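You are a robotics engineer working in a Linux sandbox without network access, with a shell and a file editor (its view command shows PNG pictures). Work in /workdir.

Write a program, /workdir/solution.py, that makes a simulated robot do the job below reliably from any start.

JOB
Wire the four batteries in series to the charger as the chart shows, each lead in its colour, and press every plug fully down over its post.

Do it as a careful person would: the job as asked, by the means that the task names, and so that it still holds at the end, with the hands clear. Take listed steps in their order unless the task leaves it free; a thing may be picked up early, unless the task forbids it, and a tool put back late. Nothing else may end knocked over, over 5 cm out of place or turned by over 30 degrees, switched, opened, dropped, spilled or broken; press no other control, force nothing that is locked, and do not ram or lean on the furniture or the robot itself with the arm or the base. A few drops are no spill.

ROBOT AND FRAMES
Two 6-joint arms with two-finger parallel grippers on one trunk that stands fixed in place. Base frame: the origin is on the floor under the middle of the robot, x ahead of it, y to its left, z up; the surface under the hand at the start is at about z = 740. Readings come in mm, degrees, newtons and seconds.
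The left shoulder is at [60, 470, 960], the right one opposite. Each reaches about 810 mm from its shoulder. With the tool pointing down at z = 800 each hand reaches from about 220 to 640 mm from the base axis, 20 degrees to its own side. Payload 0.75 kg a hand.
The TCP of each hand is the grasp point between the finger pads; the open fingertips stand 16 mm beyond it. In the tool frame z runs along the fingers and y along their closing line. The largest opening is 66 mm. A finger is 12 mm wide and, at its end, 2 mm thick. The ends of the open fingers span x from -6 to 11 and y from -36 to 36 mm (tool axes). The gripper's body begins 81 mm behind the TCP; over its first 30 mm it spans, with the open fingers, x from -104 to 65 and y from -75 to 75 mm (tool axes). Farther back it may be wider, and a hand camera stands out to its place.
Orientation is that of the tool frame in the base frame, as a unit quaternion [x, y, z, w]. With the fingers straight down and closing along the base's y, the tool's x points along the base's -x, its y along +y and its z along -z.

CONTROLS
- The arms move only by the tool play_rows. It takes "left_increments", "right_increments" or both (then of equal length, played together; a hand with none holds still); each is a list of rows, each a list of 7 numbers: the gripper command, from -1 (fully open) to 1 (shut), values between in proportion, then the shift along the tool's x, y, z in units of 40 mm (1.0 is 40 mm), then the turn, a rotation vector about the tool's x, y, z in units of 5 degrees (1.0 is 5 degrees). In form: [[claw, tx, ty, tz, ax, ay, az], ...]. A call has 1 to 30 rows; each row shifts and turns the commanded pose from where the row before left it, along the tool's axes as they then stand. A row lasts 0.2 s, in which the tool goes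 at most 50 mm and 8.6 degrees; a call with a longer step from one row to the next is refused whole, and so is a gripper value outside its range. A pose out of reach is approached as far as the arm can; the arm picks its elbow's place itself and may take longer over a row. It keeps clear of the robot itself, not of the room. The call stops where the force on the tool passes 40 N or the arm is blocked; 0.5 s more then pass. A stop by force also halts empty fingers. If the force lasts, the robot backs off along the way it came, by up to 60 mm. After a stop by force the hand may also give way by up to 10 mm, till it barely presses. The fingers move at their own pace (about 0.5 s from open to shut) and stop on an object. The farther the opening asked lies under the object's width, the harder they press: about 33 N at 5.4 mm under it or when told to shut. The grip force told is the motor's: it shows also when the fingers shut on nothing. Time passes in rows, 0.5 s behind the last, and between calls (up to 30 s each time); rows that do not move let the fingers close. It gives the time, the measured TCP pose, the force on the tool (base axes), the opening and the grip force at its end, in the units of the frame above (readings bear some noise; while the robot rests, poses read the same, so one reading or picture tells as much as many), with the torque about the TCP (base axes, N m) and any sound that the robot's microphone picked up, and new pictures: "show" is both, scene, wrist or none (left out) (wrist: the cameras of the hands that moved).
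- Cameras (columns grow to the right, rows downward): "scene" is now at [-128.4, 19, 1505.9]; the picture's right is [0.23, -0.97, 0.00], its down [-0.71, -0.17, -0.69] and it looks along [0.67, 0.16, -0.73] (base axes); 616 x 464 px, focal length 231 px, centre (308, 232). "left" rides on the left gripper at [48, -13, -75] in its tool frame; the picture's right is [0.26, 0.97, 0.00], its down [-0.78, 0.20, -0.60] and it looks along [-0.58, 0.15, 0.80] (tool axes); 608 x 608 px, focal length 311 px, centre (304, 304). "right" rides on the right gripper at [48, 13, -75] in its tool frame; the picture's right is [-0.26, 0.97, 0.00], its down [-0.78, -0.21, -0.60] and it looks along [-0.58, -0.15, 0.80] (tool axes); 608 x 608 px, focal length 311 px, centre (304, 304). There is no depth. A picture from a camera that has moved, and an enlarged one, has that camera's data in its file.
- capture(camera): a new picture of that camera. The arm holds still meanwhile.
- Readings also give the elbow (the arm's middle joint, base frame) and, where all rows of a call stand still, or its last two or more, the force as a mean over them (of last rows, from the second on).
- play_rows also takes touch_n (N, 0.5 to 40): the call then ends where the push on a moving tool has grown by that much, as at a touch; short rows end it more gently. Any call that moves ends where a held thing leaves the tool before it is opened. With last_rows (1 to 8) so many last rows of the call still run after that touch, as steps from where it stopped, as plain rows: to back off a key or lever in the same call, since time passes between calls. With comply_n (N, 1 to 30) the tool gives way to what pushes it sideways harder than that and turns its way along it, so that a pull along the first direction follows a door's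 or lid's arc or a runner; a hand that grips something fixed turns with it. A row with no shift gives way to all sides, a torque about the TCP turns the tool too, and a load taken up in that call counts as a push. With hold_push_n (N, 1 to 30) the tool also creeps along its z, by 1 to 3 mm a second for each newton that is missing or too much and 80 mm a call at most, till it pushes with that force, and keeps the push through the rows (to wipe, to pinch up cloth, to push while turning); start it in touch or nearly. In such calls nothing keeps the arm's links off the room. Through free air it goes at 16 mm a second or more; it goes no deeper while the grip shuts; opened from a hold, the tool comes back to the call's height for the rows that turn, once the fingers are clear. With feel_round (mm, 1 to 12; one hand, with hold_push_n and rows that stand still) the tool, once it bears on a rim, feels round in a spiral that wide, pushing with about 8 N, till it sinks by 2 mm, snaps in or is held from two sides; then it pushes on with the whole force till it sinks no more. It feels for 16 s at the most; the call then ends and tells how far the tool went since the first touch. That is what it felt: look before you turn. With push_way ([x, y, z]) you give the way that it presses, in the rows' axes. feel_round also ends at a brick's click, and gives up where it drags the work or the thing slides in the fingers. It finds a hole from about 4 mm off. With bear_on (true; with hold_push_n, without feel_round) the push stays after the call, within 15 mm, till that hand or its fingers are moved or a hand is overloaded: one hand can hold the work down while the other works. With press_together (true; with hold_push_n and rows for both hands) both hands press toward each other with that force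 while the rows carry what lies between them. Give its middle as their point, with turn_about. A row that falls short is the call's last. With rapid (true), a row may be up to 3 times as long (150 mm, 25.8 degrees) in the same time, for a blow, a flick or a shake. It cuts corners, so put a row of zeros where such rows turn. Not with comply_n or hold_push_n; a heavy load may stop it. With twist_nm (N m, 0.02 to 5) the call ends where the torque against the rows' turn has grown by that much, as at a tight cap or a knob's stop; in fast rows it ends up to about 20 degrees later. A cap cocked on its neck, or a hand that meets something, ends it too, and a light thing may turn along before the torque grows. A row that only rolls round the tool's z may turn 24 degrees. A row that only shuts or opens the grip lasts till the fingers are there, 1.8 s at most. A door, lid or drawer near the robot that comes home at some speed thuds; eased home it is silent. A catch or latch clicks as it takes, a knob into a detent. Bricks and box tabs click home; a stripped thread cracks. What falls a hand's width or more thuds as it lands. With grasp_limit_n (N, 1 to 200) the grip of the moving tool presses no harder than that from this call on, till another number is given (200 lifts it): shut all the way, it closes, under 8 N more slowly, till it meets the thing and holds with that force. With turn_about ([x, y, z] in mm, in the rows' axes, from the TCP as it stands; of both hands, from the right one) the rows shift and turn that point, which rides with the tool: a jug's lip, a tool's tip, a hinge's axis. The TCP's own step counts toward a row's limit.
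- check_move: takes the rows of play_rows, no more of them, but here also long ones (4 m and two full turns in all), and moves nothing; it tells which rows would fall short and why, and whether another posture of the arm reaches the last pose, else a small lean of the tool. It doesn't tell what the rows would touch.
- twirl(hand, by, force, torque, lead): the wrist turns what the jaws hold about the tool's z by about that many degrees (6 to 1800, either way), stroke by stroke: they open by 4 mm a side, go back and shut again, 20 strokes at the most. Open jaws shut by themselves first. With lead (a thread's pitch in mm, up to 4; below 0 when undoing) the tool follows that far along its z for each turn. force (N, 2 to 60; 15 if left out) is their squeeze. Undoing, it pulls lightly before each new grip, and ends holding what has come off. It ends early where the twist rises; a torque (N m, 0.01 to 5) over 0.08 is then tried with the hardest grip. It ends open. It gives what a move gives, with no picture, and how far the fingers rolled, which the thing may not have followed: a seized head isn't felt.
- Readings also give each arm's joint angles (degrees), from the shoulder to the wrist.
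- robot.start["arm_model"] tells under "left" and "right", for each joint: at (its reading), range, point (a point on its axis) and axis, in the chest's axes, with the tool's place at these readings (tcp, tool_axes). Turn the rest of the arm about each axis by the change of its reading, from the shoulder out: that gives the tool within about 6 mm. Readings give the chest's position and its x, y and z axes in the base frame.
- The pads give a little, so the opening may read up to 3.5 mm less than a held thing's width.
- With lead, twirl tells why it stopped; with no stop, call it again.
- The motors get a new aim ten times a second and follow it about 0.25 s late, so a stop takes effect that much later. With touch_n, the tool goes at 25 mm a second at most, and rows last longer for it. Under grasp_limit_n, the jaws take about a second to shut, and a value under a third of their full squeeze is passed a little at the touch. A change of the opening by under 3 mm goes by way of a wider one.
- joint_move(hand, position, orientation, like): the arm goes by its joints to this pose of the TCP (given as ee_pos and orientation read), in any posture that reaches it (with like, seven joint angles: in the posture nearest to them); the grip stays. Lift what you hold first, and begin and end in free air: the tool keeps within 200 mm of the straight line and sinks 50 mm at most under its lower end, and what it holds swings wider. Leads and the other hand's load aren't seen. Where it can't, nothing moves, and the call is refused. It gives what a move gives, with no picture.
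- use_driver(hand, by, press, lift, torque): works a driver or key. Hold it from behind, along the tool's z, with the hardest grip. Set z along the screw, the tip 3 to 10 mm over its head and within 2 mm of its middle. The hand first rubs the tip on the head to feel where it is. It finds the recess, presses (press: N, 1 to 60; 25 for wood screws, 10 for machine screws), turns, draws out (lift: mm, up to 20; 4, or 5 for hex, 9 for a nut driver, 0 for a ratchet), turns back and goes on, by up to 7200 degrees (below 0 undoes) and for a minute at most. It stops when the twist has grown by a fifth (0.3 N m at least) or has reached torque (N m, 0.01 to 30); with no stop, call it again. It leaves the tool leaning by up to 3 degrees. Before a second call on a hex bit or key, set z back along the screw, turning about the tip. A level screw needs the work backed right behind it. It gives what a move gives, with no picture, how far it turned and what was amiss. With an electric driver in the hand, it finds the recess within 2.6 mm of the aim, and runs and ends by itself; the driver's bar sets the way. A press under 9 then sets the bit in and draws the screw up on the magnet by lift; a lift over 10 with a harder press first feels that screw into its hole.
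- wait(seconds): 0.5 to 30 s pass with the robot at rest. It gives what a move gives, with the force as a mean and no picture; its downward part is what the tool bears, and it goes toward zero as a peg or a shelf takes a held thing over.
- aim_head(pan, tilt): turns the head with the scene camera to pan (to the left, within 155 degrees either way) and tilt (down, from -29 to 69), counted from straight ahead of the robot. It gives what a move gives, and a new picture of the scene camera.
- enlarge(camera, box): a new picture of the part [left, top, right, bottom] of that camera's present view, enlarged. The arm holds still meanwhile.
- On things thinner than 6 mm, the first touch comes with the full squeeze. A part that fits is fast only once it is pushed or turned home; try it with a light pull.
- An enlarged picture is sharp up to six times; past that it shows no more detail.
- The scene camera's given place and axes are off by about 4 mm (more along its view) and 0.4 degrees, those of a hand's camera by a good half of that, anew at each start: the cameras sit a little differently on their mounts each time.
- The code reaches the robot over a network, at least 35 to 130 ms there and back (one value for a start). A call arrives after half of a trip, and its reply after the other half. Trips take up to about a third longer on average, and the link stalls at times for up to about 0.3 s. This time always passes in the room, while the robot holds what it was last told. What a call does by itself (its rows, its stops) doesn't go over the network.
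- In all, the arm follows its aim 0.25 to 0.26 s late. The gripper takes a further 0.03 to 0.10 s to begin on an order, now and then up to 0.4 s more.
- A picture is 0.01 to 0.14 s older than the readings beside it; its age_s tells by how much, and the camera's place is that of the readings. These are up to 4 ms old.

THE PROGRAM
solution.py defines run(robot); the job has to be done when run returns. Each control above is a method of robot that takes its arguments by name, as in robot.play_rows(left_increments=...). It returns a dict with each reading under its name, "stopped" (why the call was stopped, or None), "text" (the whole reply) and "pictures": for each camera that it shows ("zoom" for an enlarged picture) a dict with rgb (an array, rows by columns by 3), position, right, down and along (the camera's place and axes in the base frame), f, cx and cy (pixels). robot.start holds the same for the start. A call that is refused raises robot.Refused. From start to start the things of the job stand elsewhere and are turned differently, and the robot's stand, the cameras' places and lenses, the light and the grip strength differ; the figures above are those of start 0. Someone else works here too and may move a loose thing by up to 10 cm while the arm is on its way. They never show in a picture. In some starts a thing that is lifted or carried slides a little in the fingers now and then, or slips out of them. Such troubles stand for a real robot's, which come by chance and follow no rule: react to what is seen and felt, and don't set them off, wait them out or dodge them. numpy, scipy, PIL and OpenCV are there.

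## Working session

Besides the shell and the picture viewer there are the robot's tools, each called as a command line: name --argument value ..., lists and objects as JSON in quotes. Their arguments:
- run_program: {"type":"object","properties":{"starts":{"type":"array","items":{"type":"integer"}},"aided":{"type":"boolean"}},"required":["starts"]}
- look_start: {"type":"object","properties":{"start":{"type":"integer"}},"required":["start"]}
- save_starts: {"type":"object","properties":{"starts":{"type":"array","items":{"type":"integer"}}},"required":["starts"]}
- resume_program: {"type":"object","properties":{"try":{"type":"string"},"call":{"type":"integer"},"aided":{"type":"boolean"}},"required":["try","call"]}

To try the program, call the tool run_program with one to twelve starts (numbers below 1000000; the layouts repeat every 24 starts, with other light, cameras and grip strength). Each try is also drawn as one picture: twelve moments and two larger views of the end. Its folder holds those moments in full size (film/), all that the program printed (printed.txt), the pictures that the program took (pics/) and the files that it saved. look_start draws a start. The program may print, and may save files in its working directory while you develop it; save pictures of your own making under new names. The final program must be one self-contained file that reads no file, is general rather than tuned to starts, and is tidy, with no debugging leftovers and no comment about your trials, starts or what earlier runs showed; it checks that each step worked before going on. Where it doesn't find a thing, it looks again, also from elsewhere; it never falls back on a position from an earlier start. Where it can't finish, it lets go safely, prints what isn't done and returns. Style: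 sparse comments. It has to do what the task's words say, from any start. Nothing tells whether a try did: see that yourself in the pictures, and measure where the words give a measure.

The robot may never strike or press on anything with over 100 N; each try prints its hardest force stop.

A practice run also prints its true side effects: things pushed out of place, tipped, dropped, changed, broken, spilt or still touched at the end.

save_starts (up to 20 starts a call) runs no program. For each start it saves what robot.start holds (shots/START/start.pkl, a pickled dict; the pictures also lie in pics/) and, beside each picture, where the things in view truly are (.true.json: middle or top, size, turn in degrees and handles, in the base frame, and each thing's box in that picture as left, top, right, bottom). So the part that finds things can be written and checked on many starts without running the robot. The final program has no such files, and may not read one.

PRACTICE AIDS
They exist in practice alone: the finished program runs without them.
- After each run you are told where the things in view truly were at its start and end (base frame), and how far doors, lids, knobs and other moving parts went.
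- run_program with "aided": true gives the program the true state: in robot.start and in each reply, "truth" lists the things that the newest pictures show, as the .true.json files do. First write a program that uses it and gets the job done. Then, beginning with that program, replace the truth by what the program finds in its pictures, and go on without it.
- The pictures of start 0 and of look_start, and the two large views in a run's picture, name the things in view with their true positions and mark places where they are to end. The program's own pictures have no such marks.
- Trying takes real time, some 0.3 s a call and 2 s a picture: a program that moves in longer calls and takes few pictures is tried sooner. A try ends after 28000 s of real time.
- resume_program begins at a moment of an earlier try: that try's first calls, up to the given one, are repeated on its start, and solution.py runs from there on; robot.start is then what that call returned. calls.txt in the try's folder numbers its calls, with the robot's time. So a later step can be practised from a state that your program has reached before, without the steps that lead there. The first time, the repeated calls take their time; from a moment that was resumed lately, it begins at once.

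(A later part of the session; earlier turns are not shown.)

```bash
cd /workdir && cat see.py kin.py
```

```text
# ---------------------------------------------------------------- finding the rack, plugs and leads

def find_rack(view):
    """The rack's pose in a view of the whole bench, or None."""
    v, u = np.nonzero(view.map['green'] > 0.5)
    P = view.on_plane(np.column_stack([u, v]), TABLE + TOP)
    P = P[(P[:, 0] < 700) & (abs(P[:, 1]) < 400)]
    if len(P) < 500:
        return None
    near = P[P[:, 0] < np.percentile(P[:, 0], 60)]
    T = turned(-np.degrees(np.arctan(np.polyfit(near[:, 1], near[:, 0], 1)[0])),
               (np.median(P[:, 0]) + 25, np.mean(np.percentile(near[:, 1], (2, 98))), TABLE))
    T = align(view, RACK, T, 45)
    (T,), score = fit([view], RACK, [T], (20, 3), (14, 10, 8, 5, 3, 2, 2), (0, 0, TOP))
    return T if score[0, 0] > 0.2 * score[0, 1] else None


def blobs(view, colour, radius, allowed):
    """Middles of the patches of a colour that are as thick as a plug, whose radius is given in pixels."""
    mask = ((view.map[colour] > 0.5) & (view.hidden == 0)).astype(np.uint8)
    _, labels, stats, _ = cv2.connectedComponentsWithStats(1 - mask, connectivity=4)
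    mask |= (stats[:, cv2.CC_STAT_AREA] < 1.2 * radius ** 2)[labels]
    depth = cv2.distanceTransform(mask, cv2.DIST_L2, 5)
    weight = cv2.GaussianBlur(depth, (0, 0), 0.4 * radius) * (depth > 0.62 * radius) * allowed
    spots = []
    while weight.max() > 0 and len(spots) < 16:
        v, u = np.unravel_index(weight.argmax(), weight.shape)
        if depth[v, u] < 1.7 * radius:
            spots.append(np.array([u, v], float))
        cv2.circle(weight, (int(u), int(v)), int(1.6 * depth[v, u]) + 1, 0, -1)
    return spots


def cylinder(eye, rays, radius, lo, hi):
    """Distance along rays to a cylinder round the z axis (infinite where they miss), and its normals there."""
    a, b = np.sum(rays[..., :2] ** 2, -1) + 1e-9, np.sum(eye[..., :2] * rays[..., :2], -1)
    half = np.sqrt(np.maximum(b * b - a * (np.sum(eye[..., :2] ** 2, -1) - radius ** 2), 0)) / a
    ends = [(z - eye[..., 2]) / (rays[..., 2] + 1e-9) for z in (lo, hi)]
    side, end = -b / a - half, np.minimum(*ends)
    t = np.maximum(side, end)
    normals = np.where((side > end)[..., None], (eye + t[..., None] * rays) * [1, 1, 0] / radius, -np.sign(rays) * UP)
    return np.where(t < np.minimum(side + 2 * half, np.maximum(*ends)), t, np.inf), normals


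def mismatch(view, colour, poses):
    """How badly each pose explains the plug's patch of colour and the shading in it; 1 is not at all."""
    middle = poses[0, :3, 3]
    grid = np.mgrid[-26:26.1:1.3, -26:26.1:1.3].reshape(2, -1).T
    uv = view.project(middle) + grid[norm(grid) < 26] * view.scale(middle)
    uv = uv[sample(view.hidden, uv[None])[0] == 0]
    inside = sample(view.map[colour], uv[None])[0] if len(uv) else np.zeros(0)
    if (inside > 0.5).sum() < 30:
        return np.ones(len(poses))
    light = np.log(sample(view.rgb, uv[None])[0].max(1) + 0.03)
    inner = sample(cv2.erode(view.map[colour], np.ones((3, 3))), uv[None])[0] > 0.5
    R = poses[:, :3, :3]
    eye, rays = (view.eye - poses[:, None, :3, 3]) @ R, view.ray(uv) @ R
    t, normals = cylinder(eye, rays, 11, -15, 15)
    P = eye + np.minimum(t, 1e4)[..., None] * rays
    r = norm(P[..., :2])
    hole, rim = (P[..., 2] < -14.9) & (r < 5.5), (abs(P[..., 2]) > 13) & (r > 9)
    rim |= (P[..., 2] < -14.9) & (abs(r - 6.5) < 1)
    for radius, lo, hi in ((4.3, 9, 15), (3.4, 15, 20.5), (2.5, 20.5, 28)):
        s, n = cylinder((eye + 3 * UP)[..., [1, 2, 0]], rays[..., [1, 2, 0]], radius, lo, hi)
        normals = np.where((s < t)[..., None], n[..., [2, 0, 1]], normals)
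        hole, rim, t = hole & (s >= t), rim & (s >= t), np.minimum(s, t)
    hit = np.isfinite(t)
    # Brightness goes with the way a surface faces, and falls toward the table.
    n = normals @ np.swapaxes(R, 1, 2)
    h = np.where(hit, view.eye[2] + np.minimum(t, 1e4) * view.ray(uv)[:, 2] - middle[2], 0)[..., None] / 15
    X = np.concatenate([n, n * n, n * np.roll(n, 1, -1), h, h * h], -1)
    spread = np.mean(abs(light - np.median(light[inside > 0.5]))[inside > 0.5]) + 0.02
    weight = hit * inner * ~hole * ~rim
    for _ in range(2):
        W = np.swapaxes(X * weight[..., None], 1, 2)
        off = light - (X @ np.linalg.solve(W @ X + 0.05 * np.eye(11), (W @ light)[..., None]))[..., 0]
        weight = weight / (1 + (off / spread) ** 2)
    shade = np.where(hole, ramp(off, -0.2, 0), 1 - np.exp(-(1.6 * off / spread) ** 2))
    shade = np.where(inner & ~rim, shade, 0.25)
    return np.where(hit, 1 - inside * (1 - shade), inside).sum(1) / inside.sum()


def fit_plug(views, centres, colour, anchor=None):
    """Poses of a plug that may lie any way up near the given centres, and the share of its outline seen.

    anchor is where the other end of its lead is held, if it is.
    """
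    def refined(parts, R, near, reaches, slack=40):
        poses, score = fit(views, parts, [frame(R, p) for p in centres], (8, slack), reaches,
                           starts=[frame(R, T[:3, 3]) for T in near], joined=True)
        return np.mean(score[:, 0] / (score[:, 1] + 6)), poses

    def doubt(poses, turns):
        turn = poses[0] @ turns
        cost = np.mean([mismatch(view, colour, T @ turns) for view, T in zip(views, poses)], 0)
        cost += 0.3 * ramp(turn[:, 2, 0], -0.35, -0.6) + 0.1 * ramp(turn[:, 2, 2], -0.3, -0.7)
        if anchor is not None:
            cost += 0.1 * ramp(turn[:, :3, 0] @ unit(anchor - centres[0]), 0.3, -0.3)
        return cost - 0.02 * (turn[:, 2, 2] > 0.98) - 0.02 * (abs(turn[:, 2, 2]) < 0.05)

    parts = plug_parts(colour)
    reach = int(np.clip(4 * views[-1].scale(centres[-1]), 5, 14))
    leans = [(0, 0)] + [(a, 45) for a in range(0, 360, 60)] + [(a, 90) for a in range(0, 180, 45)]
    bodies = [refined(parts[:1], turned(a, back=b)[:3, :3], [frame(p=p) for p in centres], (reach, reach // 2, 3, 2))
              for a, b in leans]
    bodies.sort(key=lambda body: -body[0])
    # The outline is nearly the same whichever end is nearer.
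    (share, best), ray = bodies[0], unit(centres[-1] - views[-1].eye)
    bodies.insert(1, refined(parts[:1], swing(UP, best[0][:3, 2] - 2 * ray * (ray @ best[0][:3, 2])), best, (3, 2)))
    distinct = []
    for _, poses in (body for body in bodies if body[0] > 0.7 * share or body is bodies[0]):
        if all(abs(poses[0][:3, 2] @ other[0][:3, 2]) < 0.96 for other in distinct):
            distinct.append(poses)
    turns = np.array([turned(0, back=flip) @ turned(a) for flip in (0, 180) for a in range(0, 360, 10)])
    results = []
    for poses in distinct[:3]:
        slack = 40
        if abs(poses[0][2, 2]) < 0.35:
            slack = 0.5
            poses = refined(parts[:1], swing(UP, poses[0][:3, 2] * [1, 1, 0]), poses, (3, 2), slack)[1]
        cost = doubt(poses, turns)
        for k in cost.reshape(2, -1).argmin(1) + [0, len(turns) // 2]:
            share, found = refined(parts, (poses[0] @ turns[k])[:3, :3], poses, (4, 3, 2, 2), slack)
            results.append((doubt(found, turns[:1])[0] - 0.3 * share, found, share))
            if DEBUG > 1: print('      %.3f %.2f %.3f' % (results[-1][0] + 0.3 * share, share, results[-1][0]), desc(found[0]))
    return min(results, key=lambda result: result[0])[1:]


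def arch(A, B):
    """A smooth curve of the cable's length from plug A to plug B."""
    a, b = apply(A, (21, 0, -3)), apply(B, (21, 0, -3))
    t = np.linspace(0, 1, 37)[:, None]
    curves = [(1 - t) ** 3 * a + 3 * t * (1 - t) ** 2 * (a + k * A[:3, 0]) + 3 * t * t * (1 - t) * (b + k * B[:3, 0])
              + t ** 3 * b for k in range(30, 170, 10)]
    return min(curves, key=lambda P: abs(norm(np.diff(P, axis=0)).sum() - (SPAN - 42)))


def trace(view, colour, A, B):
    """The best way for a cable from plug A to plug B through the picture, and the share of it in colour."""
    curve = arch(A, B)
    uv = view.project(curve)
    normals = unit(np.gradient(uv, axis=0))[:, ::-1] * [1, -1]
    aside = np.arange(-40, 41) * view.scale(curve[0])
    grid = uv[:, None] + aside[None, :, None] * normals[:, None]
    seen = sample(cv2.GaussianBlur(view.map[colour], (0, 0), 1.0), grid)
    jump = np.subtract.outer(np.arange(81), np.arange(81))
    total, back = -0.1 * (np.arange(81) - 40.0) ** 2, []
    for row in seen[1:]:
        options = total[None] - 0.012 * jump ** 2
        back.append(options.argmax(1))
        total = options.max(1) + row
    path = [np.argmax(total - 0.1 * (np.arange(81) - 40.0) ** 2)]
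    for came in back[::-1]:
        path.insert(0, came[path[0]])
    rows = np.arange(len(uv))
    way = grid[rows, path]
    length = norm(np.diff(view.on_plane(way, curve[:, 2:]), axis=0)).sum()
    steps = np.diff(curve, axis=0)
    bend = np.max(norm(np.diff(unit(steps), axis=0)) / norm(steps[1:]))
    return way, seen[rows, path].mean() - ramp(abs(length - (SPAN - 42)), 25, 100) - 0.4 * ramp(bend, 0.08, 0.3)


class Plug:
    def __init__(self, colour, pose, post=None):
        self.colour, self.pose, self.post = colour, pose, post
        self.firm = False  # seen to be fully down on its post
        self.proud = None  # how high it then seemed to stand to the head camera
        self.mate = None  # the plug at the cable's other end
        self.link = 0.0  # how plainly that cable is seen
        self.lead = None  # a token that it has shared with its mate so far
        self.way = self.cable = None  # the cable in the picture and on the table
        self.sights = []  # views of the plug, each with where its middle is in it

    @property
    def at(self):
        return self.pose[:3, 3]

    @property
    def anchor(self):
        """Where the other end of its lead is, if that is on a post."""
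        return self.mate.at if self.mate and self.mate.post else None

    def balls(self):
        """Spheres (x, y, z, radius) that fill the plug and its boot."""
        spheres = ((0, 0, 4, 15), (0, 0, -4, 15), (19, 0, -3, 4), (29, 0, -3, 3))
        return [np.append(apply(self.pose, s[:3]), s[3]) for s in spheres]


def standing_proud(view, plug):
    """How far above its seat a plug on a post stands, or None if the post is bare."""
    core = view.mask(apply(plug.pose, lathe([(4, -12), (4, 8)]))) > 0
    if view.map[plug.colour][core].mean() < 0.55 and view.map['grey'][core].mean() > 0.25:
        return None
    reach = int(np.clip(4 * view.scale(plug.at), 4, 14))
    (seen,), score = fit([view], plug_parts(plug.colour), [plug.pose], (4, 2), (reach, reach // 2, 3, 2, 2), joined=True)
    ray = unit(plug.at - view.eye)
    across = UP - 0.94 * ray[2] * ray
    log('   proud', plug.post, '%.1f' % (across @ (seen[:3, 3] - plug.at) / across[2]), seen[:3, 3] - plug.at, score[0], 'core %.2f' % view.map[plug.colour][core].mean())
    return across @ (seen[:3, 3] - plug.at) / across[2]


def on_post(view, plug):
    """The pose of a plug that was put on a post, from close by, or None if it is not there."""
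    parts = plug_parts(plug.colour)
    if plug.colour != 'yellow':
        view.hidden |= view.mask(apply(plug.pose, lathe([(12.4, -17), (12.4, -15)])), grow=2)
    starts = [plug.pose, shifted(plug.pose, 5 * UP)]
    starts += [shifted(plug.pose, 7 * UP) @ turned(a, back=15) @ turned(-a) @ frame(p=2 * UP) for a in range(0, 360, 90)]
    fits = [fit([view], parts, [T], (3, 10), (10, 6, 4, 3, 2, 2), (0, 0, -12), joined=True) for T in starts]
    (seen,), ((hits, n),) = max(fits, key=lambda found: found[1][0] @ [1, -0.3] - 0.3 * angle(found[0][0][:3, 2], UP))
    if hits < 0.4 * n:
        seen = plug.pose
    core = view.mask(apply(seen, lathe([(5, -10), (5, 10)]))) > view.hidden
    log('   posted', plug.post, seen[:3, 3] - plug.at, 'lean', seen[:2, 2] * 57.3, '%.0f/%.0f' % (hits, n), 'core %.2f' % (view.map[plug.colour][core].sum() / (core.sum() + 1)))
    return seen if core.any() and view.map[plug.colour][core].mean() > 0.6 else None


def loose_plugs(view, rack, colour, most):
    """The plugs of a colour that lie on the table."""
    P = view.on_plane(np.dstack(np.meshgrid(np.arange(view.w), np.arange(view.h))), TABLE + 15)
    allowed = (P[..., 0] > 255) & (P[..., 0] < rack[0, 3] + 90) & (abs(P[..., 1]) < 620)
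    view.hidden |= view.mask(*(apply(rack, box(*block)) for block in BLOCKS[:5]), grow=2)
    found = []
    for spot in blobs(view, colour, 11 * view.scale(np.median(P[allowed > view.hidden], 0)), allowed):
        (pose,), share = fit_plug([view], [view.on_plane(spot, TABLE + 15)], colour)
        pose[:3, 3] = view.on_plane(view.project(pose[:3, 3]), resting_height(pose))
        found.append((share, Plug(colour, pose)))
        found[-1][1].sights = [(view, pose[:3, 3].copy())]
    plugs = []
    for share, plug in sorted(found, key=lambda f: -f[0]):
        if share > 0.35 and all(norm(plug.at - other.at) > 17 for other in plugs):
            plugs.append(plug)
            plug.share = share  #dev
    return plugs[:most]


def pair_up(view, plugs):
    """Give each plug the mate that its cable leads to."""
    links = {(a, b): trace(view, a.colour, a.pose, b.pose) for a, b in combinations(plugs, 2)
             if a.colour == b.colour and not (a.post and b.post) and norm(a.at - b.at) < SPAN + 20}

    def best(rest):
        if len(rest) < 2:
            return 0, []
        a, options = rest[0], [best(rest[1:])]
        for b in rest[1:]:
            if (a, b) in links:
                total, pairs = best([p for p in rest[1:] if p is not b])
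                known = (0.3 if a.lead is b.lead else -0.3) if a.lead and b.lead else 0
                options.append((total + links[a, b][1] + known + 1.5, pairs + [(a, b)]))
        return max(options, key=lambda option: option[0])

    for a, b in best(plugs)[1]:
        a.mate, b.mate = b, a
        a.lead = b.lead = object()
        a.link = b.link = links[a, b][1]
        a.way, b.way = links[a, b][0], links[a, b][0][::-1]
        a.cable = b.cable = view.on_plane(a.way, TABLE + 5)


def lies_under(view, a, b):
    """Whether the lead of plug a passes under that of plug b."""
    def fine(way):
        return np.column_stack([np.interp(np.arange(0, len(way) - 1, 0.2), np.arange(len(way)), c) for c in way.T])

    mine, theirs = fine(a.way), fine(b.way)
    apart = norm(mine[:, None] - theirs[None])
    close = apart.min(1) < 2.0
    if not close.any():
        return False
    i = np.nonzero(close)[0]
    j = apart[i].argmin(1)
    if a.colour == b.colour:
        # A cable is highest next to its plugs.
        return np.minimum(j, len(theirs) - j).min() < np.minimum(i, len(mine) - i).min()
    spots = (mine[i] + theirs[j])[None] / 2
    return sample(view.map[b.colour], spots).mean() > sample(view.map[a.colour], spots).mean()


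# ---------------------------------------------------------------- the arms

STIFFNESS = np.array([1.3, 4.1, 4.1, 0.65, 1.5, 0.5])  # N m for a degree
TRUNK = (149, 811)  # x and z of the trunk's upper front edge, which the robot keeps these spheres away from
HAND_BALLS = np.array([[x, y * side, z, r] for side in (1, -1) for x, y, z, r in
                       ((0, 35, -11, 50), (0, 27, -80, 78), (-100, 17, -113, 38), (0, 0, -171, 69))])


class Chain:
    """Waist, shoulder, elbow and a ball wrist; angles in degrees."""

    def __init__(self, model, chest):
        points = np.array(model['point'], float)
        self.shoulder = apply(chest, points[1])
        self.upper = norm(points[3] - points[1])
        self.fore = norm(points[5] - points[3])
        self.hand = norm(np.array(model['tcp']) - points[5])

    def forward(self, q):
        upper = Rot.from_euler('ZY', q[:2], degrees=True).as_matrix()
        fore = Rot.from_euler('ZY', [q[0], q[1] + q[2]], degrees=True).as_matrix()
        R = fore @ Rot.from_euler('ZYZ', q[3:], degrees=True).as_matrix()
        return frame(R, self.shoulder + self.upper * upper[:, 2] + self.fore * fore[:, 2] + self.hand * R[:, 2])

    def solve(self, T):
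        w = T[..., :3, 3] - self.hand * T[..., :3, 2] - self.shoulder
        waist = np.arctan2(w[..., 1], w[..., 0])
        d = norm(w)
        elbow = np.arccos(np.clip((d * d - self.upper ** 2 - self.fore ** 2) / (2 * self.upper * self.fore), -1, 1))
        shoulder = np.arccos(w[..., 2] / d) - np.arctan2(self.fore * np.sin(elbow), self.upper + self.fore * np.cos(elbow))
        back = Rot.from_euler('ZY', np.stack([waist, shoulder + elbow], -1).reshape(-1, 2)).inv().as_matrix()
        M = back.reshape(T[..., :3, :3].shape) @ T[..., :3, :3]
        return np.degrees(np.stack([waist, shoulder, elbow, np.arctan2(M[..., 1, 2], M[..., 0, 2]),
                                    np.arccos(np.clip(M[..., 2, 2], -1, 1)), np.arctan2(M[..., 2, 1], -M[..., 2, 0])], -1))

    def give(self, q):
        """Degrees that each joint yields for a newton that the fingertips press down with."""
        heights = np.array([apply(self.forward(q + d), (0, 0, 12))[2] for d in np.eye(7, 6) * 0.1])
        return (heights[6] - heights[:6]) / np.radians(100) / STIFFNESS

    def margin(self, T, offsets):
        """Degrees left to the nearest joint limit, or the like for a stretched arm or a hand near the trunk."""
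        q = self.solve(T) - offsets
        spare = self.upper + self.fore - norm(T[..., :3, 3] - self.hand * T[..., :3, 2] - self.shoulder)
        left = np.minimum(q - [-110, -60, 4, -120, 14, -171], [110, 80, 155, 120, 122, 171] - q)
        left = np.maximum(left, left / [1, 1, 1, 12, 3, 1])  # two of these limits only keep off the straight wrist
        balls = HAND_BALLS[:, :3] @ np.swapaxes(T[..., ::2, :3], -1, -2) + T[..., None, ::2, 3]
        clear = (norm(np.maximum(balls - TRUNK, 0)) - HAND_BALLS[:, 3]).min(-1)
        return np.minimum(np.minimum(left.min(-1), (spare - 8) / 2.5), (clear - 14) / 2)
```

```bash
cd /workdir && cat arm.py vis.py
```

```text
OPEN, OPEN_CLAW, NARROW_CLAW = 46.0, -0.4, -0.05


class Retry(Exception):
    """A step did not work out: let go, look again and plan anew."""


def hovering(hands, height):
    """Hand poses drawn back, half upward and half along the fingers."""
    moved = hands.copy()
    moved[..., :3, 3] += height * unit(UP - hands[..., :3, 2])
    return moved


def straight(start, goals, step):
    path = [start]
    for goal in goals:
        shift, turn = gap(path[-1], goal)
        n = int(max(shift / step, turn / 6.5)) + 1
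        path += [between(path[-1], goal, (i + 1) / n) for i in range(n)]


class Arm:
    """One arm. Goals are poses of its fingers in the world as the head camera sees it."""

    def __init__(self, robot, side):
        self.robot, self.side, self.reply = robot, side, robot.start
        chest = frame(np.array(self.reply['chest axes']).T, self.reply['chest position'])
        self.chain = Chain(self.reply['arm_model'][side], chest)
        outward = 1 if side == 'left' else -1
        self.rest = frame(ori(), (380, 560 * outward, 1010))
        self.lookout = frame(ori(), (310, 200 * outward, 1010))
        self.command = self.reading
        self.claw, self.lost = -1.0, False
        # Offsets of the six joints, of the arm's foot and of the hand's camera; learnt from seeing the rack.
        self.error, self.doubt = np.zeros(12), np.diag([1, 0.4, 0.5, 3.5, 1, 1.5, 5, 5, 3, 1.5, 1.5, 1.5]) ** 2
        self.learnt_at = None
        self.local = np.eye(4)  # what the last look adds to that
        self.tips = frame(p=(2.8, 0, 0.9))  # the fingers as the hand's camera sees them, in the tool's frame
        self.camera = inv(self.reading) @ View(self.reply['pictures'][side]).T
        # How far each joint trails its command when falling and when rising; learnt on the way.
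        self.lag = np.array([[-0.15, -1.3, -0.35, -0.3, -0.4, -0.1], [0.15, 0.4, 0.5, 0.3, 0.2, 0.1]])
        self.free_lag = None  # the same before a cable began to pull
        self.push = 0.0  # the downward force that the command is set for
        self.held = None  # the pose of a plug in the fingers
        self.trail = []  # the way that it has been carried
        self.find_fingers(self.reply['pictures'][side])
        self.first_view = self.view(self.reply['pictures'][side])

    @property
    def reading(self):
        return frame(Rot.from_quat(self.reply[self.side + '_orientation']).as_matrix(), self.reply[self.side + '_ee_pos'])

    @property
    def hand(self):
        return self.true(self.reading) @ self.tips

    @property
    def width(self):
        return self.reply[self.side + '_width']

    @property
    def force(self):
        return np.array(self.reply[self.side + '_ft_force'])

    def modelled(self, q, error):
        return frame(p=error[6:9]) @ self.chain.forward(q + error[:6]) @ frame(p=error[9:])

    def true(self, reading):
        return self.local @ self.modelled(self.chain.solve(reading), self.error)

    def flange(self, hands):
        return frame(p=-self.error[6:9]) @ inv(self.local) @ hands @ inv(frame(p=self.error[9:]) @ self.tips)

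    def joints(self, hands):
        return self.chain.solve(self.flange(hands)) - self.error[:6]

    def margin(self, hands):
        return self.chain.margin(self.flange(hands), self.error[:6])

    def learn(self, reading, seen):
        """Take in where the tool truly was at a reading, unless that is beyond belief."""
        def miss(error):
            T = self.modelled(q, error)
            return np.append(seen[:3, 3] - T[:3, 3], Rot.from_matrix(seen[:3, :3] @ T[:3, :3].T).as_rotvec(degrees=True))

        q = self.chain.solve(reading)
        off = miss(self.error)
        H = np.column_stack([off - miss(self.error + d) for d in np.eye(12)])
        surprise = np.linalg.inv(H @ self.doubt @ H.T + np.diag([2, 2, 2, 0.6, 0.6, 0.6]) ** 2)
        log('   CAL', self.side, q.round(), off, '%.0f' % (off @ surprise @ off), self.error)
        if off @ surprise @ off > 120:
            return False
        if self.learnt_at is None or abs(q - self.learnt_at).max() > 8:
            gain = self.doubt @ H.T @ surprise
            self.error, self.doubt, self.learnt_at = self.error + gain @ off, self.doubt - gain @ H @ self.doubt, q
        self.local = seen @ inv(self.modelled(q, self.error))
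        return True

    def shift(self, d):
        self.local = shifted(self.local, d)

    def winding(self, hands):
        """How far the hand is turned about the vertical, whole turns of the joints counted."""
        q = self.joints(hands)
        rough = q[..., 0] - q[..., 5]
        return rough + wrap(heading(hands[..., :3, 1]) - 90 - rough)

    def play(self, poses, look=False):
        rows, last = [], self.command
        for T in poses:
            shift, turn = gap(last, T)
            n = int(max(shift / 45, turn / 8)) + 1
            for S in [between(last, T, (i + 1) / n) for i in range(n)]:
                D = inv(last) @ S
                row = [self.claw, *D[:3, 3] / 40, *Rot.from_matrix(D[:3, :3]).as_rotvec(degrees=True) / 5]
                rows.append([float(x) for x in row])
                last = S
        self.command = last
        for i in range(0, len(rows), 30):
            extra = {'show': 'wrist'} if look and i + 30 >= len(rows) else {}
            self.reply = self.robot.play_rows(**{self.side + '_increments': rows[i:i + 30]}, **extra)
            if self.reply['stopped'] or 'out of reach' in self.reply['text']:
                self.command, self.push, self.lost = self.reading, 0.0, True
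                raise Retry(f"the {self.side} arm stopped: {self.reply['stopped'] or 'out of reach'}")
        if self.held is not None and self.width < 12:
            raise Retry('the plug slipped out of the fingers')

    def can_follow(self, path):
        margins = self.margin(path)
        if margins.min() < 0: log('   margin', margins.min(), self.joints(path)[margins.argmin()].round(), '%d/%d' % (margins.argmin(), len(path)))
        return margins.min() > min(margins[0], 0) - 2.5 and abs(np.diff(self.joints(path), axis=0)).max() < 90

    def move(self, *goals, step=20.0, push=0.0, look=False):
        """Straight lines through the goals, with each joint led by as much as friction and push hold it back."""
        path = straight(self.hand, goals, step)
        if not self.can_follow(path):
            raise Retry(f'the {self.side} arm cannot go that way')
        joints = self.joints(path)
        small = len(goals) == 1 and gap(path[0], path[-1])[0] < 8
        mark = joints[0]
        give = self.chain.give(joints[-1])
        lead = self.chain.solve(self.command) - mark - give * self.push
        poses, run = [], np.zeros(6)
        for q, force in zip(joints[1:], np.linspace(self.push, push, len(joints))[1:]):
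            d = q - mark
            want = np.where(d > 0, self.lag[1], self.lag[0])
            if small and not (push or self.push):
                want = np.where(d > 0, np.maximum(want, lead), np.minimum(want, lead))
            lead = lead + (want - lead) * ramp(abs(d), 0.03, 0.15)
            run = np.where(abs(d) > 0.1, np.where(d * run > 0, run + d, d), run)
            mark = np.where(abs(d) > 0.1, q, mark)
            poses.append(self.chain.forward(q + lead + give * force))
        if self.held is not None:
            self.trail += goals
        pushed, self.push = push or self.push, push
        self.play(poses + poses[-1:], look)
        if pushed or self.lost:
            return
        now = self.chain.solve(self.reading)
        for j in np.nonzero((abs(run) > 2) | (abs(run) > 0.3) & ((now - joints[0]) * run > 0.1))[0]:
            way = int(run[j] > 0)
            self.lag[way, j] += 0.5 * np.clip(q[j] + lead[j] - now[j] - self.lag[way, j], -1, 1)
        if gap(self.hand, path[-1])[0] > 12: log('   TRAILS', self.hand[:3, 3] - path[-1][:3, 3], self.force)

    def sink(self, R, point, target, forces, enough=-np.inf):
        """Bring a point of the hand straight down to a target, pushing with each force in turn."""
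        for force in forces:
            height = apply(self.hand, point)[2] - target[2]
            if height < enough:
                break
            force = min(force, self.push + 0.7 * max(36 - norm(self.force), 0))  # short of the robot's force stop
            self.move(frame(R, target + UP * max(height - 3, 0) - R @ point), step=2, push=force)
            log('   sink', force, apply(self.hand, point) - target, self.force)

    def resume(self):
        """After a stop the robot aims at a pose that is not known: give it a known one."""
        if self.lost:
            T = self.reading
            self.reply = self.robot.joint_move(hand=self.side, position=T[:3, 3].tolist(),
                                               orientation=Rot.from_matrix(T[:3, :3]).as_quat().tolist(),
                                               like=self.reply[self.side + '_joint angles'])
            self.command, self.lost = T, False

    def sweep(self, start, goal, track=None):
        """Poses along a track from start to goal, with the wrist turning evenly so that it meets no limit."""
        def posed(q):
            return self.local @ self.modelled(q, self.error) @ self.tips

        q0, q1 = self.joints(start), self.joints(goal)
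        n = int(max(abs(q1 - q0).max() / 6, gap(start, goal)[0] / 35)) + 2
        free, stiff = [0, 1, 2, 4], np.diag([0.05, 0.05, 0.3, 0.6])
        poses = []
        for t in np.arange(1, n) / n:
            target = track(t) if track else between(start, goal, t)[:3, 3]
            even = q0 + (q1 - q0) * t
            q = even.copy()
            for _ in range(3):
                here = posed(q)[:3, 3]
                J = np.column_stack([posed(q + d)[:3, 3] - here for d in np.eye(6)[free]])
                q[free] += np.linalg.solve(J.T @ J + stiff, J.T @ (target - here) - stiff @ (q - even)[free])
                q[[2, 4]] = np.clip(q[[2, 4]], np.minimum(even[[2, 4]], (28, 22)), np.maximum(even[[2, 4]], (150, 117)))
            poses.append(self.within_reach(posed(q)))
        return poses + [goal]

    def within_reach(self, T):
        """T, drawn toward the shoulder or away from the trunk as far as need be."""
        if self.margin(T) > 1:
            return T
        ways = unit([(self.chain.shoulder - T[:3, 3]) * [1, 1, 0], UP, (1, 0, 0)])
        tries = np.array([shifted(T, way * d) for d in range(0, 200, 8) for way in ways])
        return tries[np.argmax(self.margin(tries) > 1)]

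    def travel(self, goal, look=False):
        """Up, across above everything on the bench, and down to the goal."""
        shift, turn = gap(self.hand, goal)
        if shift < 45 and turn < 25:
            return self.move(goal, look=look)
        self.local = np.eye(4)
        start, end = (self.within_reach(shifted(T, UP * max(TABLE + 215 - T[2, 3], 0))) for T in (self.hand, goal))
        self.move(start, *self.sweep(start, end), goal, goal, step=40, look=look)

    def park(self):
        if gap(self.hand, self.rest)[0] > 50:
            self.travel(self.rest)

    def grip(self, claw, look=False):
        self.claw = claw
        self.play([self.command] * 4, look)

    def let_go(self, claw=OPEN_CLAW):
        self.held = None
        if self.free_lag is not None:
            self.lag, self.free_lag = self.free_lag, None
        if self.push:
            self.move(self.hand)
        self.grip(claw)

    def put_back(self):
        """Take a held plug back by the way it came."""
        if self.held is not None and self.width > 12:
            trail, self.held = self.trail, None
            self.move(shifted(self.hand, UP * 25), *(T for T in trail[::-1] if T[2, 3] > TABLE + SEAT + 25), *trail[1::-1])

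    def withdraw(self):
        if gap(self.hand, self.rest)[0] > 50:
            self.let_go()
            self.move(self.within_reach(hovering(self.hand, 40)), step=10)

    def view(self, picture):
        view = View(picture)
        view.reading = self.reading
        view.T = self.true(self.reading) @ self.camera
        shapes = fingers(self.width) + fingers(self.width, np.vstack([FINGER[4:], FINGER_ROOT]))
        view.hidden = view.mask(*(apply(self.hand, P) for P in shapes), grow=2)
        return view

    def look(self):
        """The hand camera's view, from the last move if that took a picture."""
        if self.side not in (self.reply.get('pictures') or ()):
            self.play([self.command], look=True)
        return self.view(self.reply['pictures'][self.side])

    def find_fingers(self, picture):
        view = View(picture)
        view.T = self.camera
        parts = [(P, 'black', None) for P in fingers(self.width)]
        (tips,), score = fit([view], parts, [self.tips], (3, 0.2), (12, 8, 5, 3, 2), view.eye,
                             [align(view, parts, self.tips, 35)])
        log('   tips', self.side, tips[:3, 3], score)
        if score[0, 0] > 0.3 * score[0, 1]:
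            self.tips = tips

    def find_rack(self, view, rack, span, pivot=(0, 0, TOP)):
        """Correct the arm's idea of the world by where the rack is seen."""
        start = align(view, RACK, rack, span) if span else rack
        (seen,), score = fit([view], RACK, [rack], (10, 2.5), (14, 10, 8, 5, 3, 2, 2), pivot, [start])
        log('   rack', self.side, apply(seen, pivot) - apply(rack, pivot), Rot.from_matrix(seen[:3, :3] @ rack[:3, :3].T).as_rotvec(degrees=True), score)
        if score[0, 0] < min(60, 25 + 0.25 * score[0, 1]) or not self.learn(view.reading, rack @ inv(seen) @ view.T @ inv(self.camera)):
            return False
        view.T = rack @ inv(seen) @ view.T
        return True

from contextlib import suppress
from itertools import combinations, product

import cv2
import numpy as np
from scipy.spatial.transform import Rotation as Rot

# ---------------------------------------------------------------- geometry (mm, degrees, 4x4 poses)

UP = np.array([0.0, 0.0, 1.0])


def norm(v):
    return np.sqrt(np.einsum('...i,...i', v, v))


def unit(v):
    v = np.asarray(v, float)
    return v / (norm(v)[..., None] + 1e-12)


def ramp(x, lo, hi):
    return np.clip((x - lo) / (hi - lo), 0, 1)


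def wrap(a):
    return (a + 180) % 360 - 180


def heading(v):
    return np.degrees(np.arctan2(v[..., 1], v[..., 0]))


def toward(azimuth):
    return turned(azimuth)[:3, 0]


def angle(a, b):
    return np.degrees(np.arccos(np.clip(unit(a) @ unit(b), -1, 1)))


def frame(R=np.eye(3), p=(0, 0, 0)):
    T = np.eye(4)
    T[:3, :3], T[:3, 3] = R, p
    return T


def turned(azimuth, p=(0, 0, 0), back=0.0):
    return frame(Rot.from_euler('ZY', [azimuth, -back], degrees=True).as_matrix(), p)


def ori(azimuth=0.0, tilt=0.0):
    """The tool pointing down, its tip swung by tilt toward azimuth."""
    return Rot.from_euler('ZY', [azimuth, 180 - tilt], degrees=True).as_matrix()


def swing(a, b):
    return Rot.from_rotvec(unit(np.cross(a, b)) * angle(a, b), degrees=True).as_matrix()


def inv(T):
    return frame(T[:3, :3].T, -T[:3, :3].T @ T[:3, 3])


def apply(T, P):
    return np.asarray(P, float) @ T[:3, :3].T + T[:3, 3]


def shifted(T, d):
    return frame(T[:3, :3], T[:3, 3] + d)


def between(A, B, t):
    turn = Rot.from_matrix(A[:3, :3].T @ B[:3, :3]).as_rotvec()
    return frame(A[:3, :3] @ Rot.from_rotvec(turn * t).as_matrix(), A[:3, 3] + (B[:3, 3] - A[:3, 3]) * t)


def gap(A, B):
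    return norm(A[:3, 3] - B[:3, 3]), np.degrees(Rot.from_matrix(A[:3, :3].T @ B[:3, :3]).magnitude())


def lathe(profile, n=36):
    around = np.arange(n) * 2 * np.pi / n
    return np.array([[r * np.cos(a), r * np.sin(a), z] for r, z in profile for a in around])


def box(x0, x1, y0, y1, z0, z1):
    return np.array([[x, y, z] for x in (x0, x1) for y in (y0, y1) for z in (z0, z1)], float)


def bevelled(a, b, z0, z1, c):
    return np.vstack([box(c - a, a - c, c - b, b - c, z0, z1), box(-a, a, c - b, b - c, z0 + c, z1 - c),
                      box(c - a, a - c, -b, b, z0 + c, z1 - c)])


def lattice(x0, x1, y0, y1, z0, z1, step=26):
    axes = [np.linspace(a, b, int(np.ceil((b - a) / step)) + 1) for a, b in ((x0, x1), (y0, y1), (z0, z1))]
    return np.stack(np.meshgrid(*axes), -1).reshape(-1, 3)


# ---------------------------------------------------------------- fitting shapes to pictures

class View:
    """A white-balanced picture with its camera."""

    def __init__(self, pic):
        R = Rot.from_matrix(np.column_stack([pic['right'], pic['down'], pic['along']])).as_matrix()
        self.T = frame(R, pic['position'])
        self.f = float(pic['f'])
        self.c = np.array([pic['cx'], pic['cy']], float) - 0.5
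        rgb = np.asarray(pic['rgb'])[:, :, :3].astype(np.float32)
        self.h, self.w = rgb.shape[:2]
        px = rgb[::4, ::4].reshape(-1, 3)
        hi, lo = px.max(1), px.min(1)
        pale = px[(hi - lo < 0.38 * hi) & (hi > 0.55 * np.percentile(hi, 90))]
        grey = np.median(pale, 0) if len(pale) > 50 else np.full(3, 150.0)
        self.rgb = rgb / grey.astype(np.float32)
        self.hidden = np.zeros((self.h, self.w), np.uint8)
        r, g, b = cv2.split(cv2.GaussianBlur(self.rgb, (0, 0), 0.7))
        hi = np.maximum(np.maximum(r, g), b)
        level = hi + 0.08
        sat = (hi - np.minimum(np.minimum(r, g), b)) / level
        self.map = {
            'green': ramp((g - np.maximum(r, b)) / level, 0.10, 0.30),
            'red': ramp((r - np.maximum(g, b)) / level, 0.32, 0.50),
            'yellow': ramp((np.minimum(r, g) - b) / level, 0.22, 0.42) * ramp((r - g) / level, -0.15, -0.05),
            'black': ramp(hi, 0.50, 0.32) * ramp(sat, 0.38, 0.22),
            'grey': ramp(hi, 0.36, 0.52) * ramp(sat, 0.42, 0.22)}

    @property
    def eye(self):
        return self.T[:3, 3]

    def project(self, P):
        Q = (P - self.eye) @ self.T[:3, :3]
        return Q[..., :2] / np.maximum(Q[..., 2:], 1.0) * self.f + self.c

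    def scale(self, p):
        return self.f / max((p - self.eye) @ self.T[:3, 2], 1.0)

    def ray(self, uv):
        d = (np.asarray(uv, float) - self.c) / self.f
        return unit(np.concatenate([d, np.ones_like(d[..., :1])], -1) @ self.T[:3, :3].T)

    def on_plane(self, uv, z):
        d = self.ray(uv)
        return self.eye + d * (z - self.eye[2]) / d[..., 2:]

    def mask(self, *bodies, grow=0):
        mask = np.zeros_like(self.hidden)
        for P in bodies:
            P = P[(P - self.eye) @ self.T[:3, 2] > 4]
            if len(P) > 2:
                hull = cv2.convexHull(np.clip(self.project(P) * 4, -2e4, 2e4).astype(np.int32))
                cv2.fillConvexPoly(mask, hull, 1, shift=2)
                if grow:
                    cv2.polylines(mask, [hull], True, 1, 2 * grow, shift=2)
        return mask


def sample(img, uv):
    uv = uv.astype(np.float32)
    return cv2.remap(img, uv[..., 0], uv[..., 1], cv2.INTER_LINEAR, borderMode=cv2.BORDER_REPLICATE)


def outline(view, P, spacing=3.0):
    """Points on the silhouette of the convex body P, and their outward normals in the picture."""
    if ((P - view.eye) @ view.T[:3, 2]).min() < 15:
        return np.zeros((0, 3)), np.zeros((0, 2))
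    uv = view.project(P)
    this = cv2.convexHull(uv.astype(np.float32), returnPoints=False)[:, 0]
    following = np.roll(this, -1)
    edge = uv[following] - uv[this]
    length = norm(edge) + 1e-9
    ends = np.cumsum(length)
    n = int(np.clip(ends[-1] / spacing, 8, 300))
    s = (np.arange(n) + 0.5) * ends[-1] / n
    k = np.searchsorted(ends, s)
    t = (1 - (ends[k] - s) / length[k])[:, None]
    points = P[this[k]] * (1 - t) + P[following[k]] * t
    normals = unit(edge[k][:, ::-1] * [1, -1])
    return points, normals * np.sign(np.sum(normals * (view.project(points) - uv[this].mean(0)), 1))[:, None]


def find_edges(view, uv, normals, inside, outside, reach):
    """Offset along each normal to the nearest step out of the inside colour, and its strength."""
    steps = np.arange(-reach - 4, reach + 5)
    grid = uv[:, None] + steps[None, :, None] * normals[:, None]

    def fall(colour):
        m = sample(view.map[colour], grid)
        return (m[:, 1:-7] + m[:, 2:-6] + m[:, 3:-5] - m[:, 5:-3] - m[:, 6:-2] - m[:, 7:-1]) / 3

    score = np.minimum(fall(inside), -fall(outside)) if outside else fall(inside)
    blocked = sample(view.hidden, grid)
    score *= (blocked[:, 1:-7] == 0) & (blocked[:, 7:-1] == 0)
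    offsets = steps[4:-4]
    best = np.argmax(score * (1 - 0.4 * (offsets / (reach + 1)) ** 2), 1)
    at = uv + offsets[best][:, None] * normals
    fine = np.arange(-3, 3.01, 0.5)
    profile = sample(view.rgb, at[:, None] + fine[None, :, None] * normals[:, None])
    slope = np.einsum('nkc,nc->nk', np.diff(profile, axis=1), profile[:, -1] - profile[:, 0])
    slope = np.maximum(slope, 0) ** 2 + 1e-12
    shift = slope @ (fine[:-1] + 0.25) / slope.sum(1)
    return offsets[best] + shift, ramp(score[np.arange(len(uv)), best], 0.3, 0.6)


def match(view, parts, T, pivot, reach, joined):
    """Edge offsets along the model's outline, their weights, and how they change with its pose."""
    found = [np.zeros((0, 8))]
    bodies = [apply(T, part[0]) for part in parts]
    for body, (_, inside, outside) in zip(bodies, parts):
        points, normals = outline(view, body)
        uv = view.project(points)
        keep = (uv > 4).all(1) & (uv < [view.w - 5, view.h - 5]).all(1)
        if keep.any():
            keep &= sample(view.hidden, uv[None])[0] == 0
        for other in bodies if joined else ():
            if other is not body:
                hull = cv2.convexHull(view.project(other).astype(np.float32))
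                keep &= np.array([cv2.pointPolygonTest(hull, tuple(p), True) < -1.5 for p in uv], bool)
        if keep.any():
            points, normals = points[keep], normals[keep]
            offset, weight = find_edges(view, uv[keep], normals, inside, outside, reach)
            q = (points - view.eye) @ view.T[:3, :3]
            push = np.column_stack([normals, -np.sum(normals * q[:, :2], 1) / q[:, 2]]) * view.f / q[:, 2:]
            push = push @ view.T[:3, :3].T
            found.append(np.column_stack([push, np.cross(points - pivot, push), offset, weight]))
    found = np.vstack(found)
    return found[:, :6], found[:, 6], found[:, 7]


def fit(views, parts, poses, slack, reaches, pivot=(0, 0, 0), starts=None, joined=False):
    """Move a model till its outline lies on the edges in the pictures.

    It has one orientation, but a place of its own in each view. slack is how far (mm, degrees) it may
    be from the given poses. Returns the new poses and, for each view, the points matched and looked for.
    """
    n = len(views)
    now = list(starts or poses)
    prior = np.diag(np.append(np.full(3 * n, slack[0]), np.radians(np.ones(3) * slack[1])) ** -2.0)
    for reach in reaches:
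        centres = [apply(T, pivot) for T in now]
        terms = [match(view, parts, T, c, reach, joined) for view, T, c in zip(views, now, centres)]
        J = np.vstack([np.hstack([np.kron(np.eye(n)[i], t[0][:, :3]), t[0][:, 3:]]) for i, t in enumerate(terms)])
        offset, weight = (np.concatenate([t[k] for t in terms]) for k in (1, 2))
        drift = np.concatenate([c - apply(T, pivot) for c, T in zip(centres, poses)]
                               + [Rot.from_matrix(now[0][:3, :3] @ poses[0][:3, :3].T).as_rotvec()])
        step = np.zeros(3 * n + 3)
        for width in reach / np.arange(1, 5):
            trust = weight / (1 + ((offset - J @ step) / max(width, 0.6)) ** 2) ** 2
            step = np.linalg.solve(J.T @ (J * trust[:, None]) + prior, J.T @ (trust * offset) - prior @ drift)
        R = Rot.from_rotvec(step[-3:]).as_matrix()
        now = [frame(R, c + d - R @ c) @ T for T, c, d in zip(now, centres, step.reshape(-1, 3))]
    hits = np.split(weight * np.exp(-(offset - J @ step) ** 2), np.cumsum([len(t[1]) for t in terms])[:-1])
    return now, np.array([[h.sum(), len(h)] for h in hits])


def align(view, parts, T, span):
    """Turn T about the camera to where, within span pixels, its edges match best."""
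    size, pad = 2 * span + 1, 2 * span + 8
    soft = {name: np.pad(cv2.GaussianBlur(view.map[name], (0, 0), 1.5) * (view.hidden == 0), pad)
            for name in {name for part in parts for name in part[1:] if name}}

    def window(name, p):
        x, y = np.round(p).astype(int) + pad - span
        return soft[name][y:y + size, x:x + size]

    score, spots = np.zeros((size, size), np.float32), []
    for P, inside, outside in parts:
        points, normals = outline(view, apply(T, P), 5)
        for p, n in zip(view.project(points), 3 * normals):
            if -span < p[0] < view.w + span and -span < p[1] < view.h + span:
                score += window(inside, p - n) * (window(outside, p + n) if outside else 1 - window(inside, p + n))
                spots.append(p)
    if not spots:
        return T
    k = np.arange(-span, span + 1) / span
    score *= 1 - 0.15 * (k[:, None] ** 2 + k[None] ** 2)
    y, x = np.unravel_index(score.argmax(), score.shape)
    middle = np.median(spots, 0)
    R = swing(view.ray(middle), view.ray(middle + [x - span, y - span]))
    return frame(R, view.eye - R @ view.eye) @ T
```

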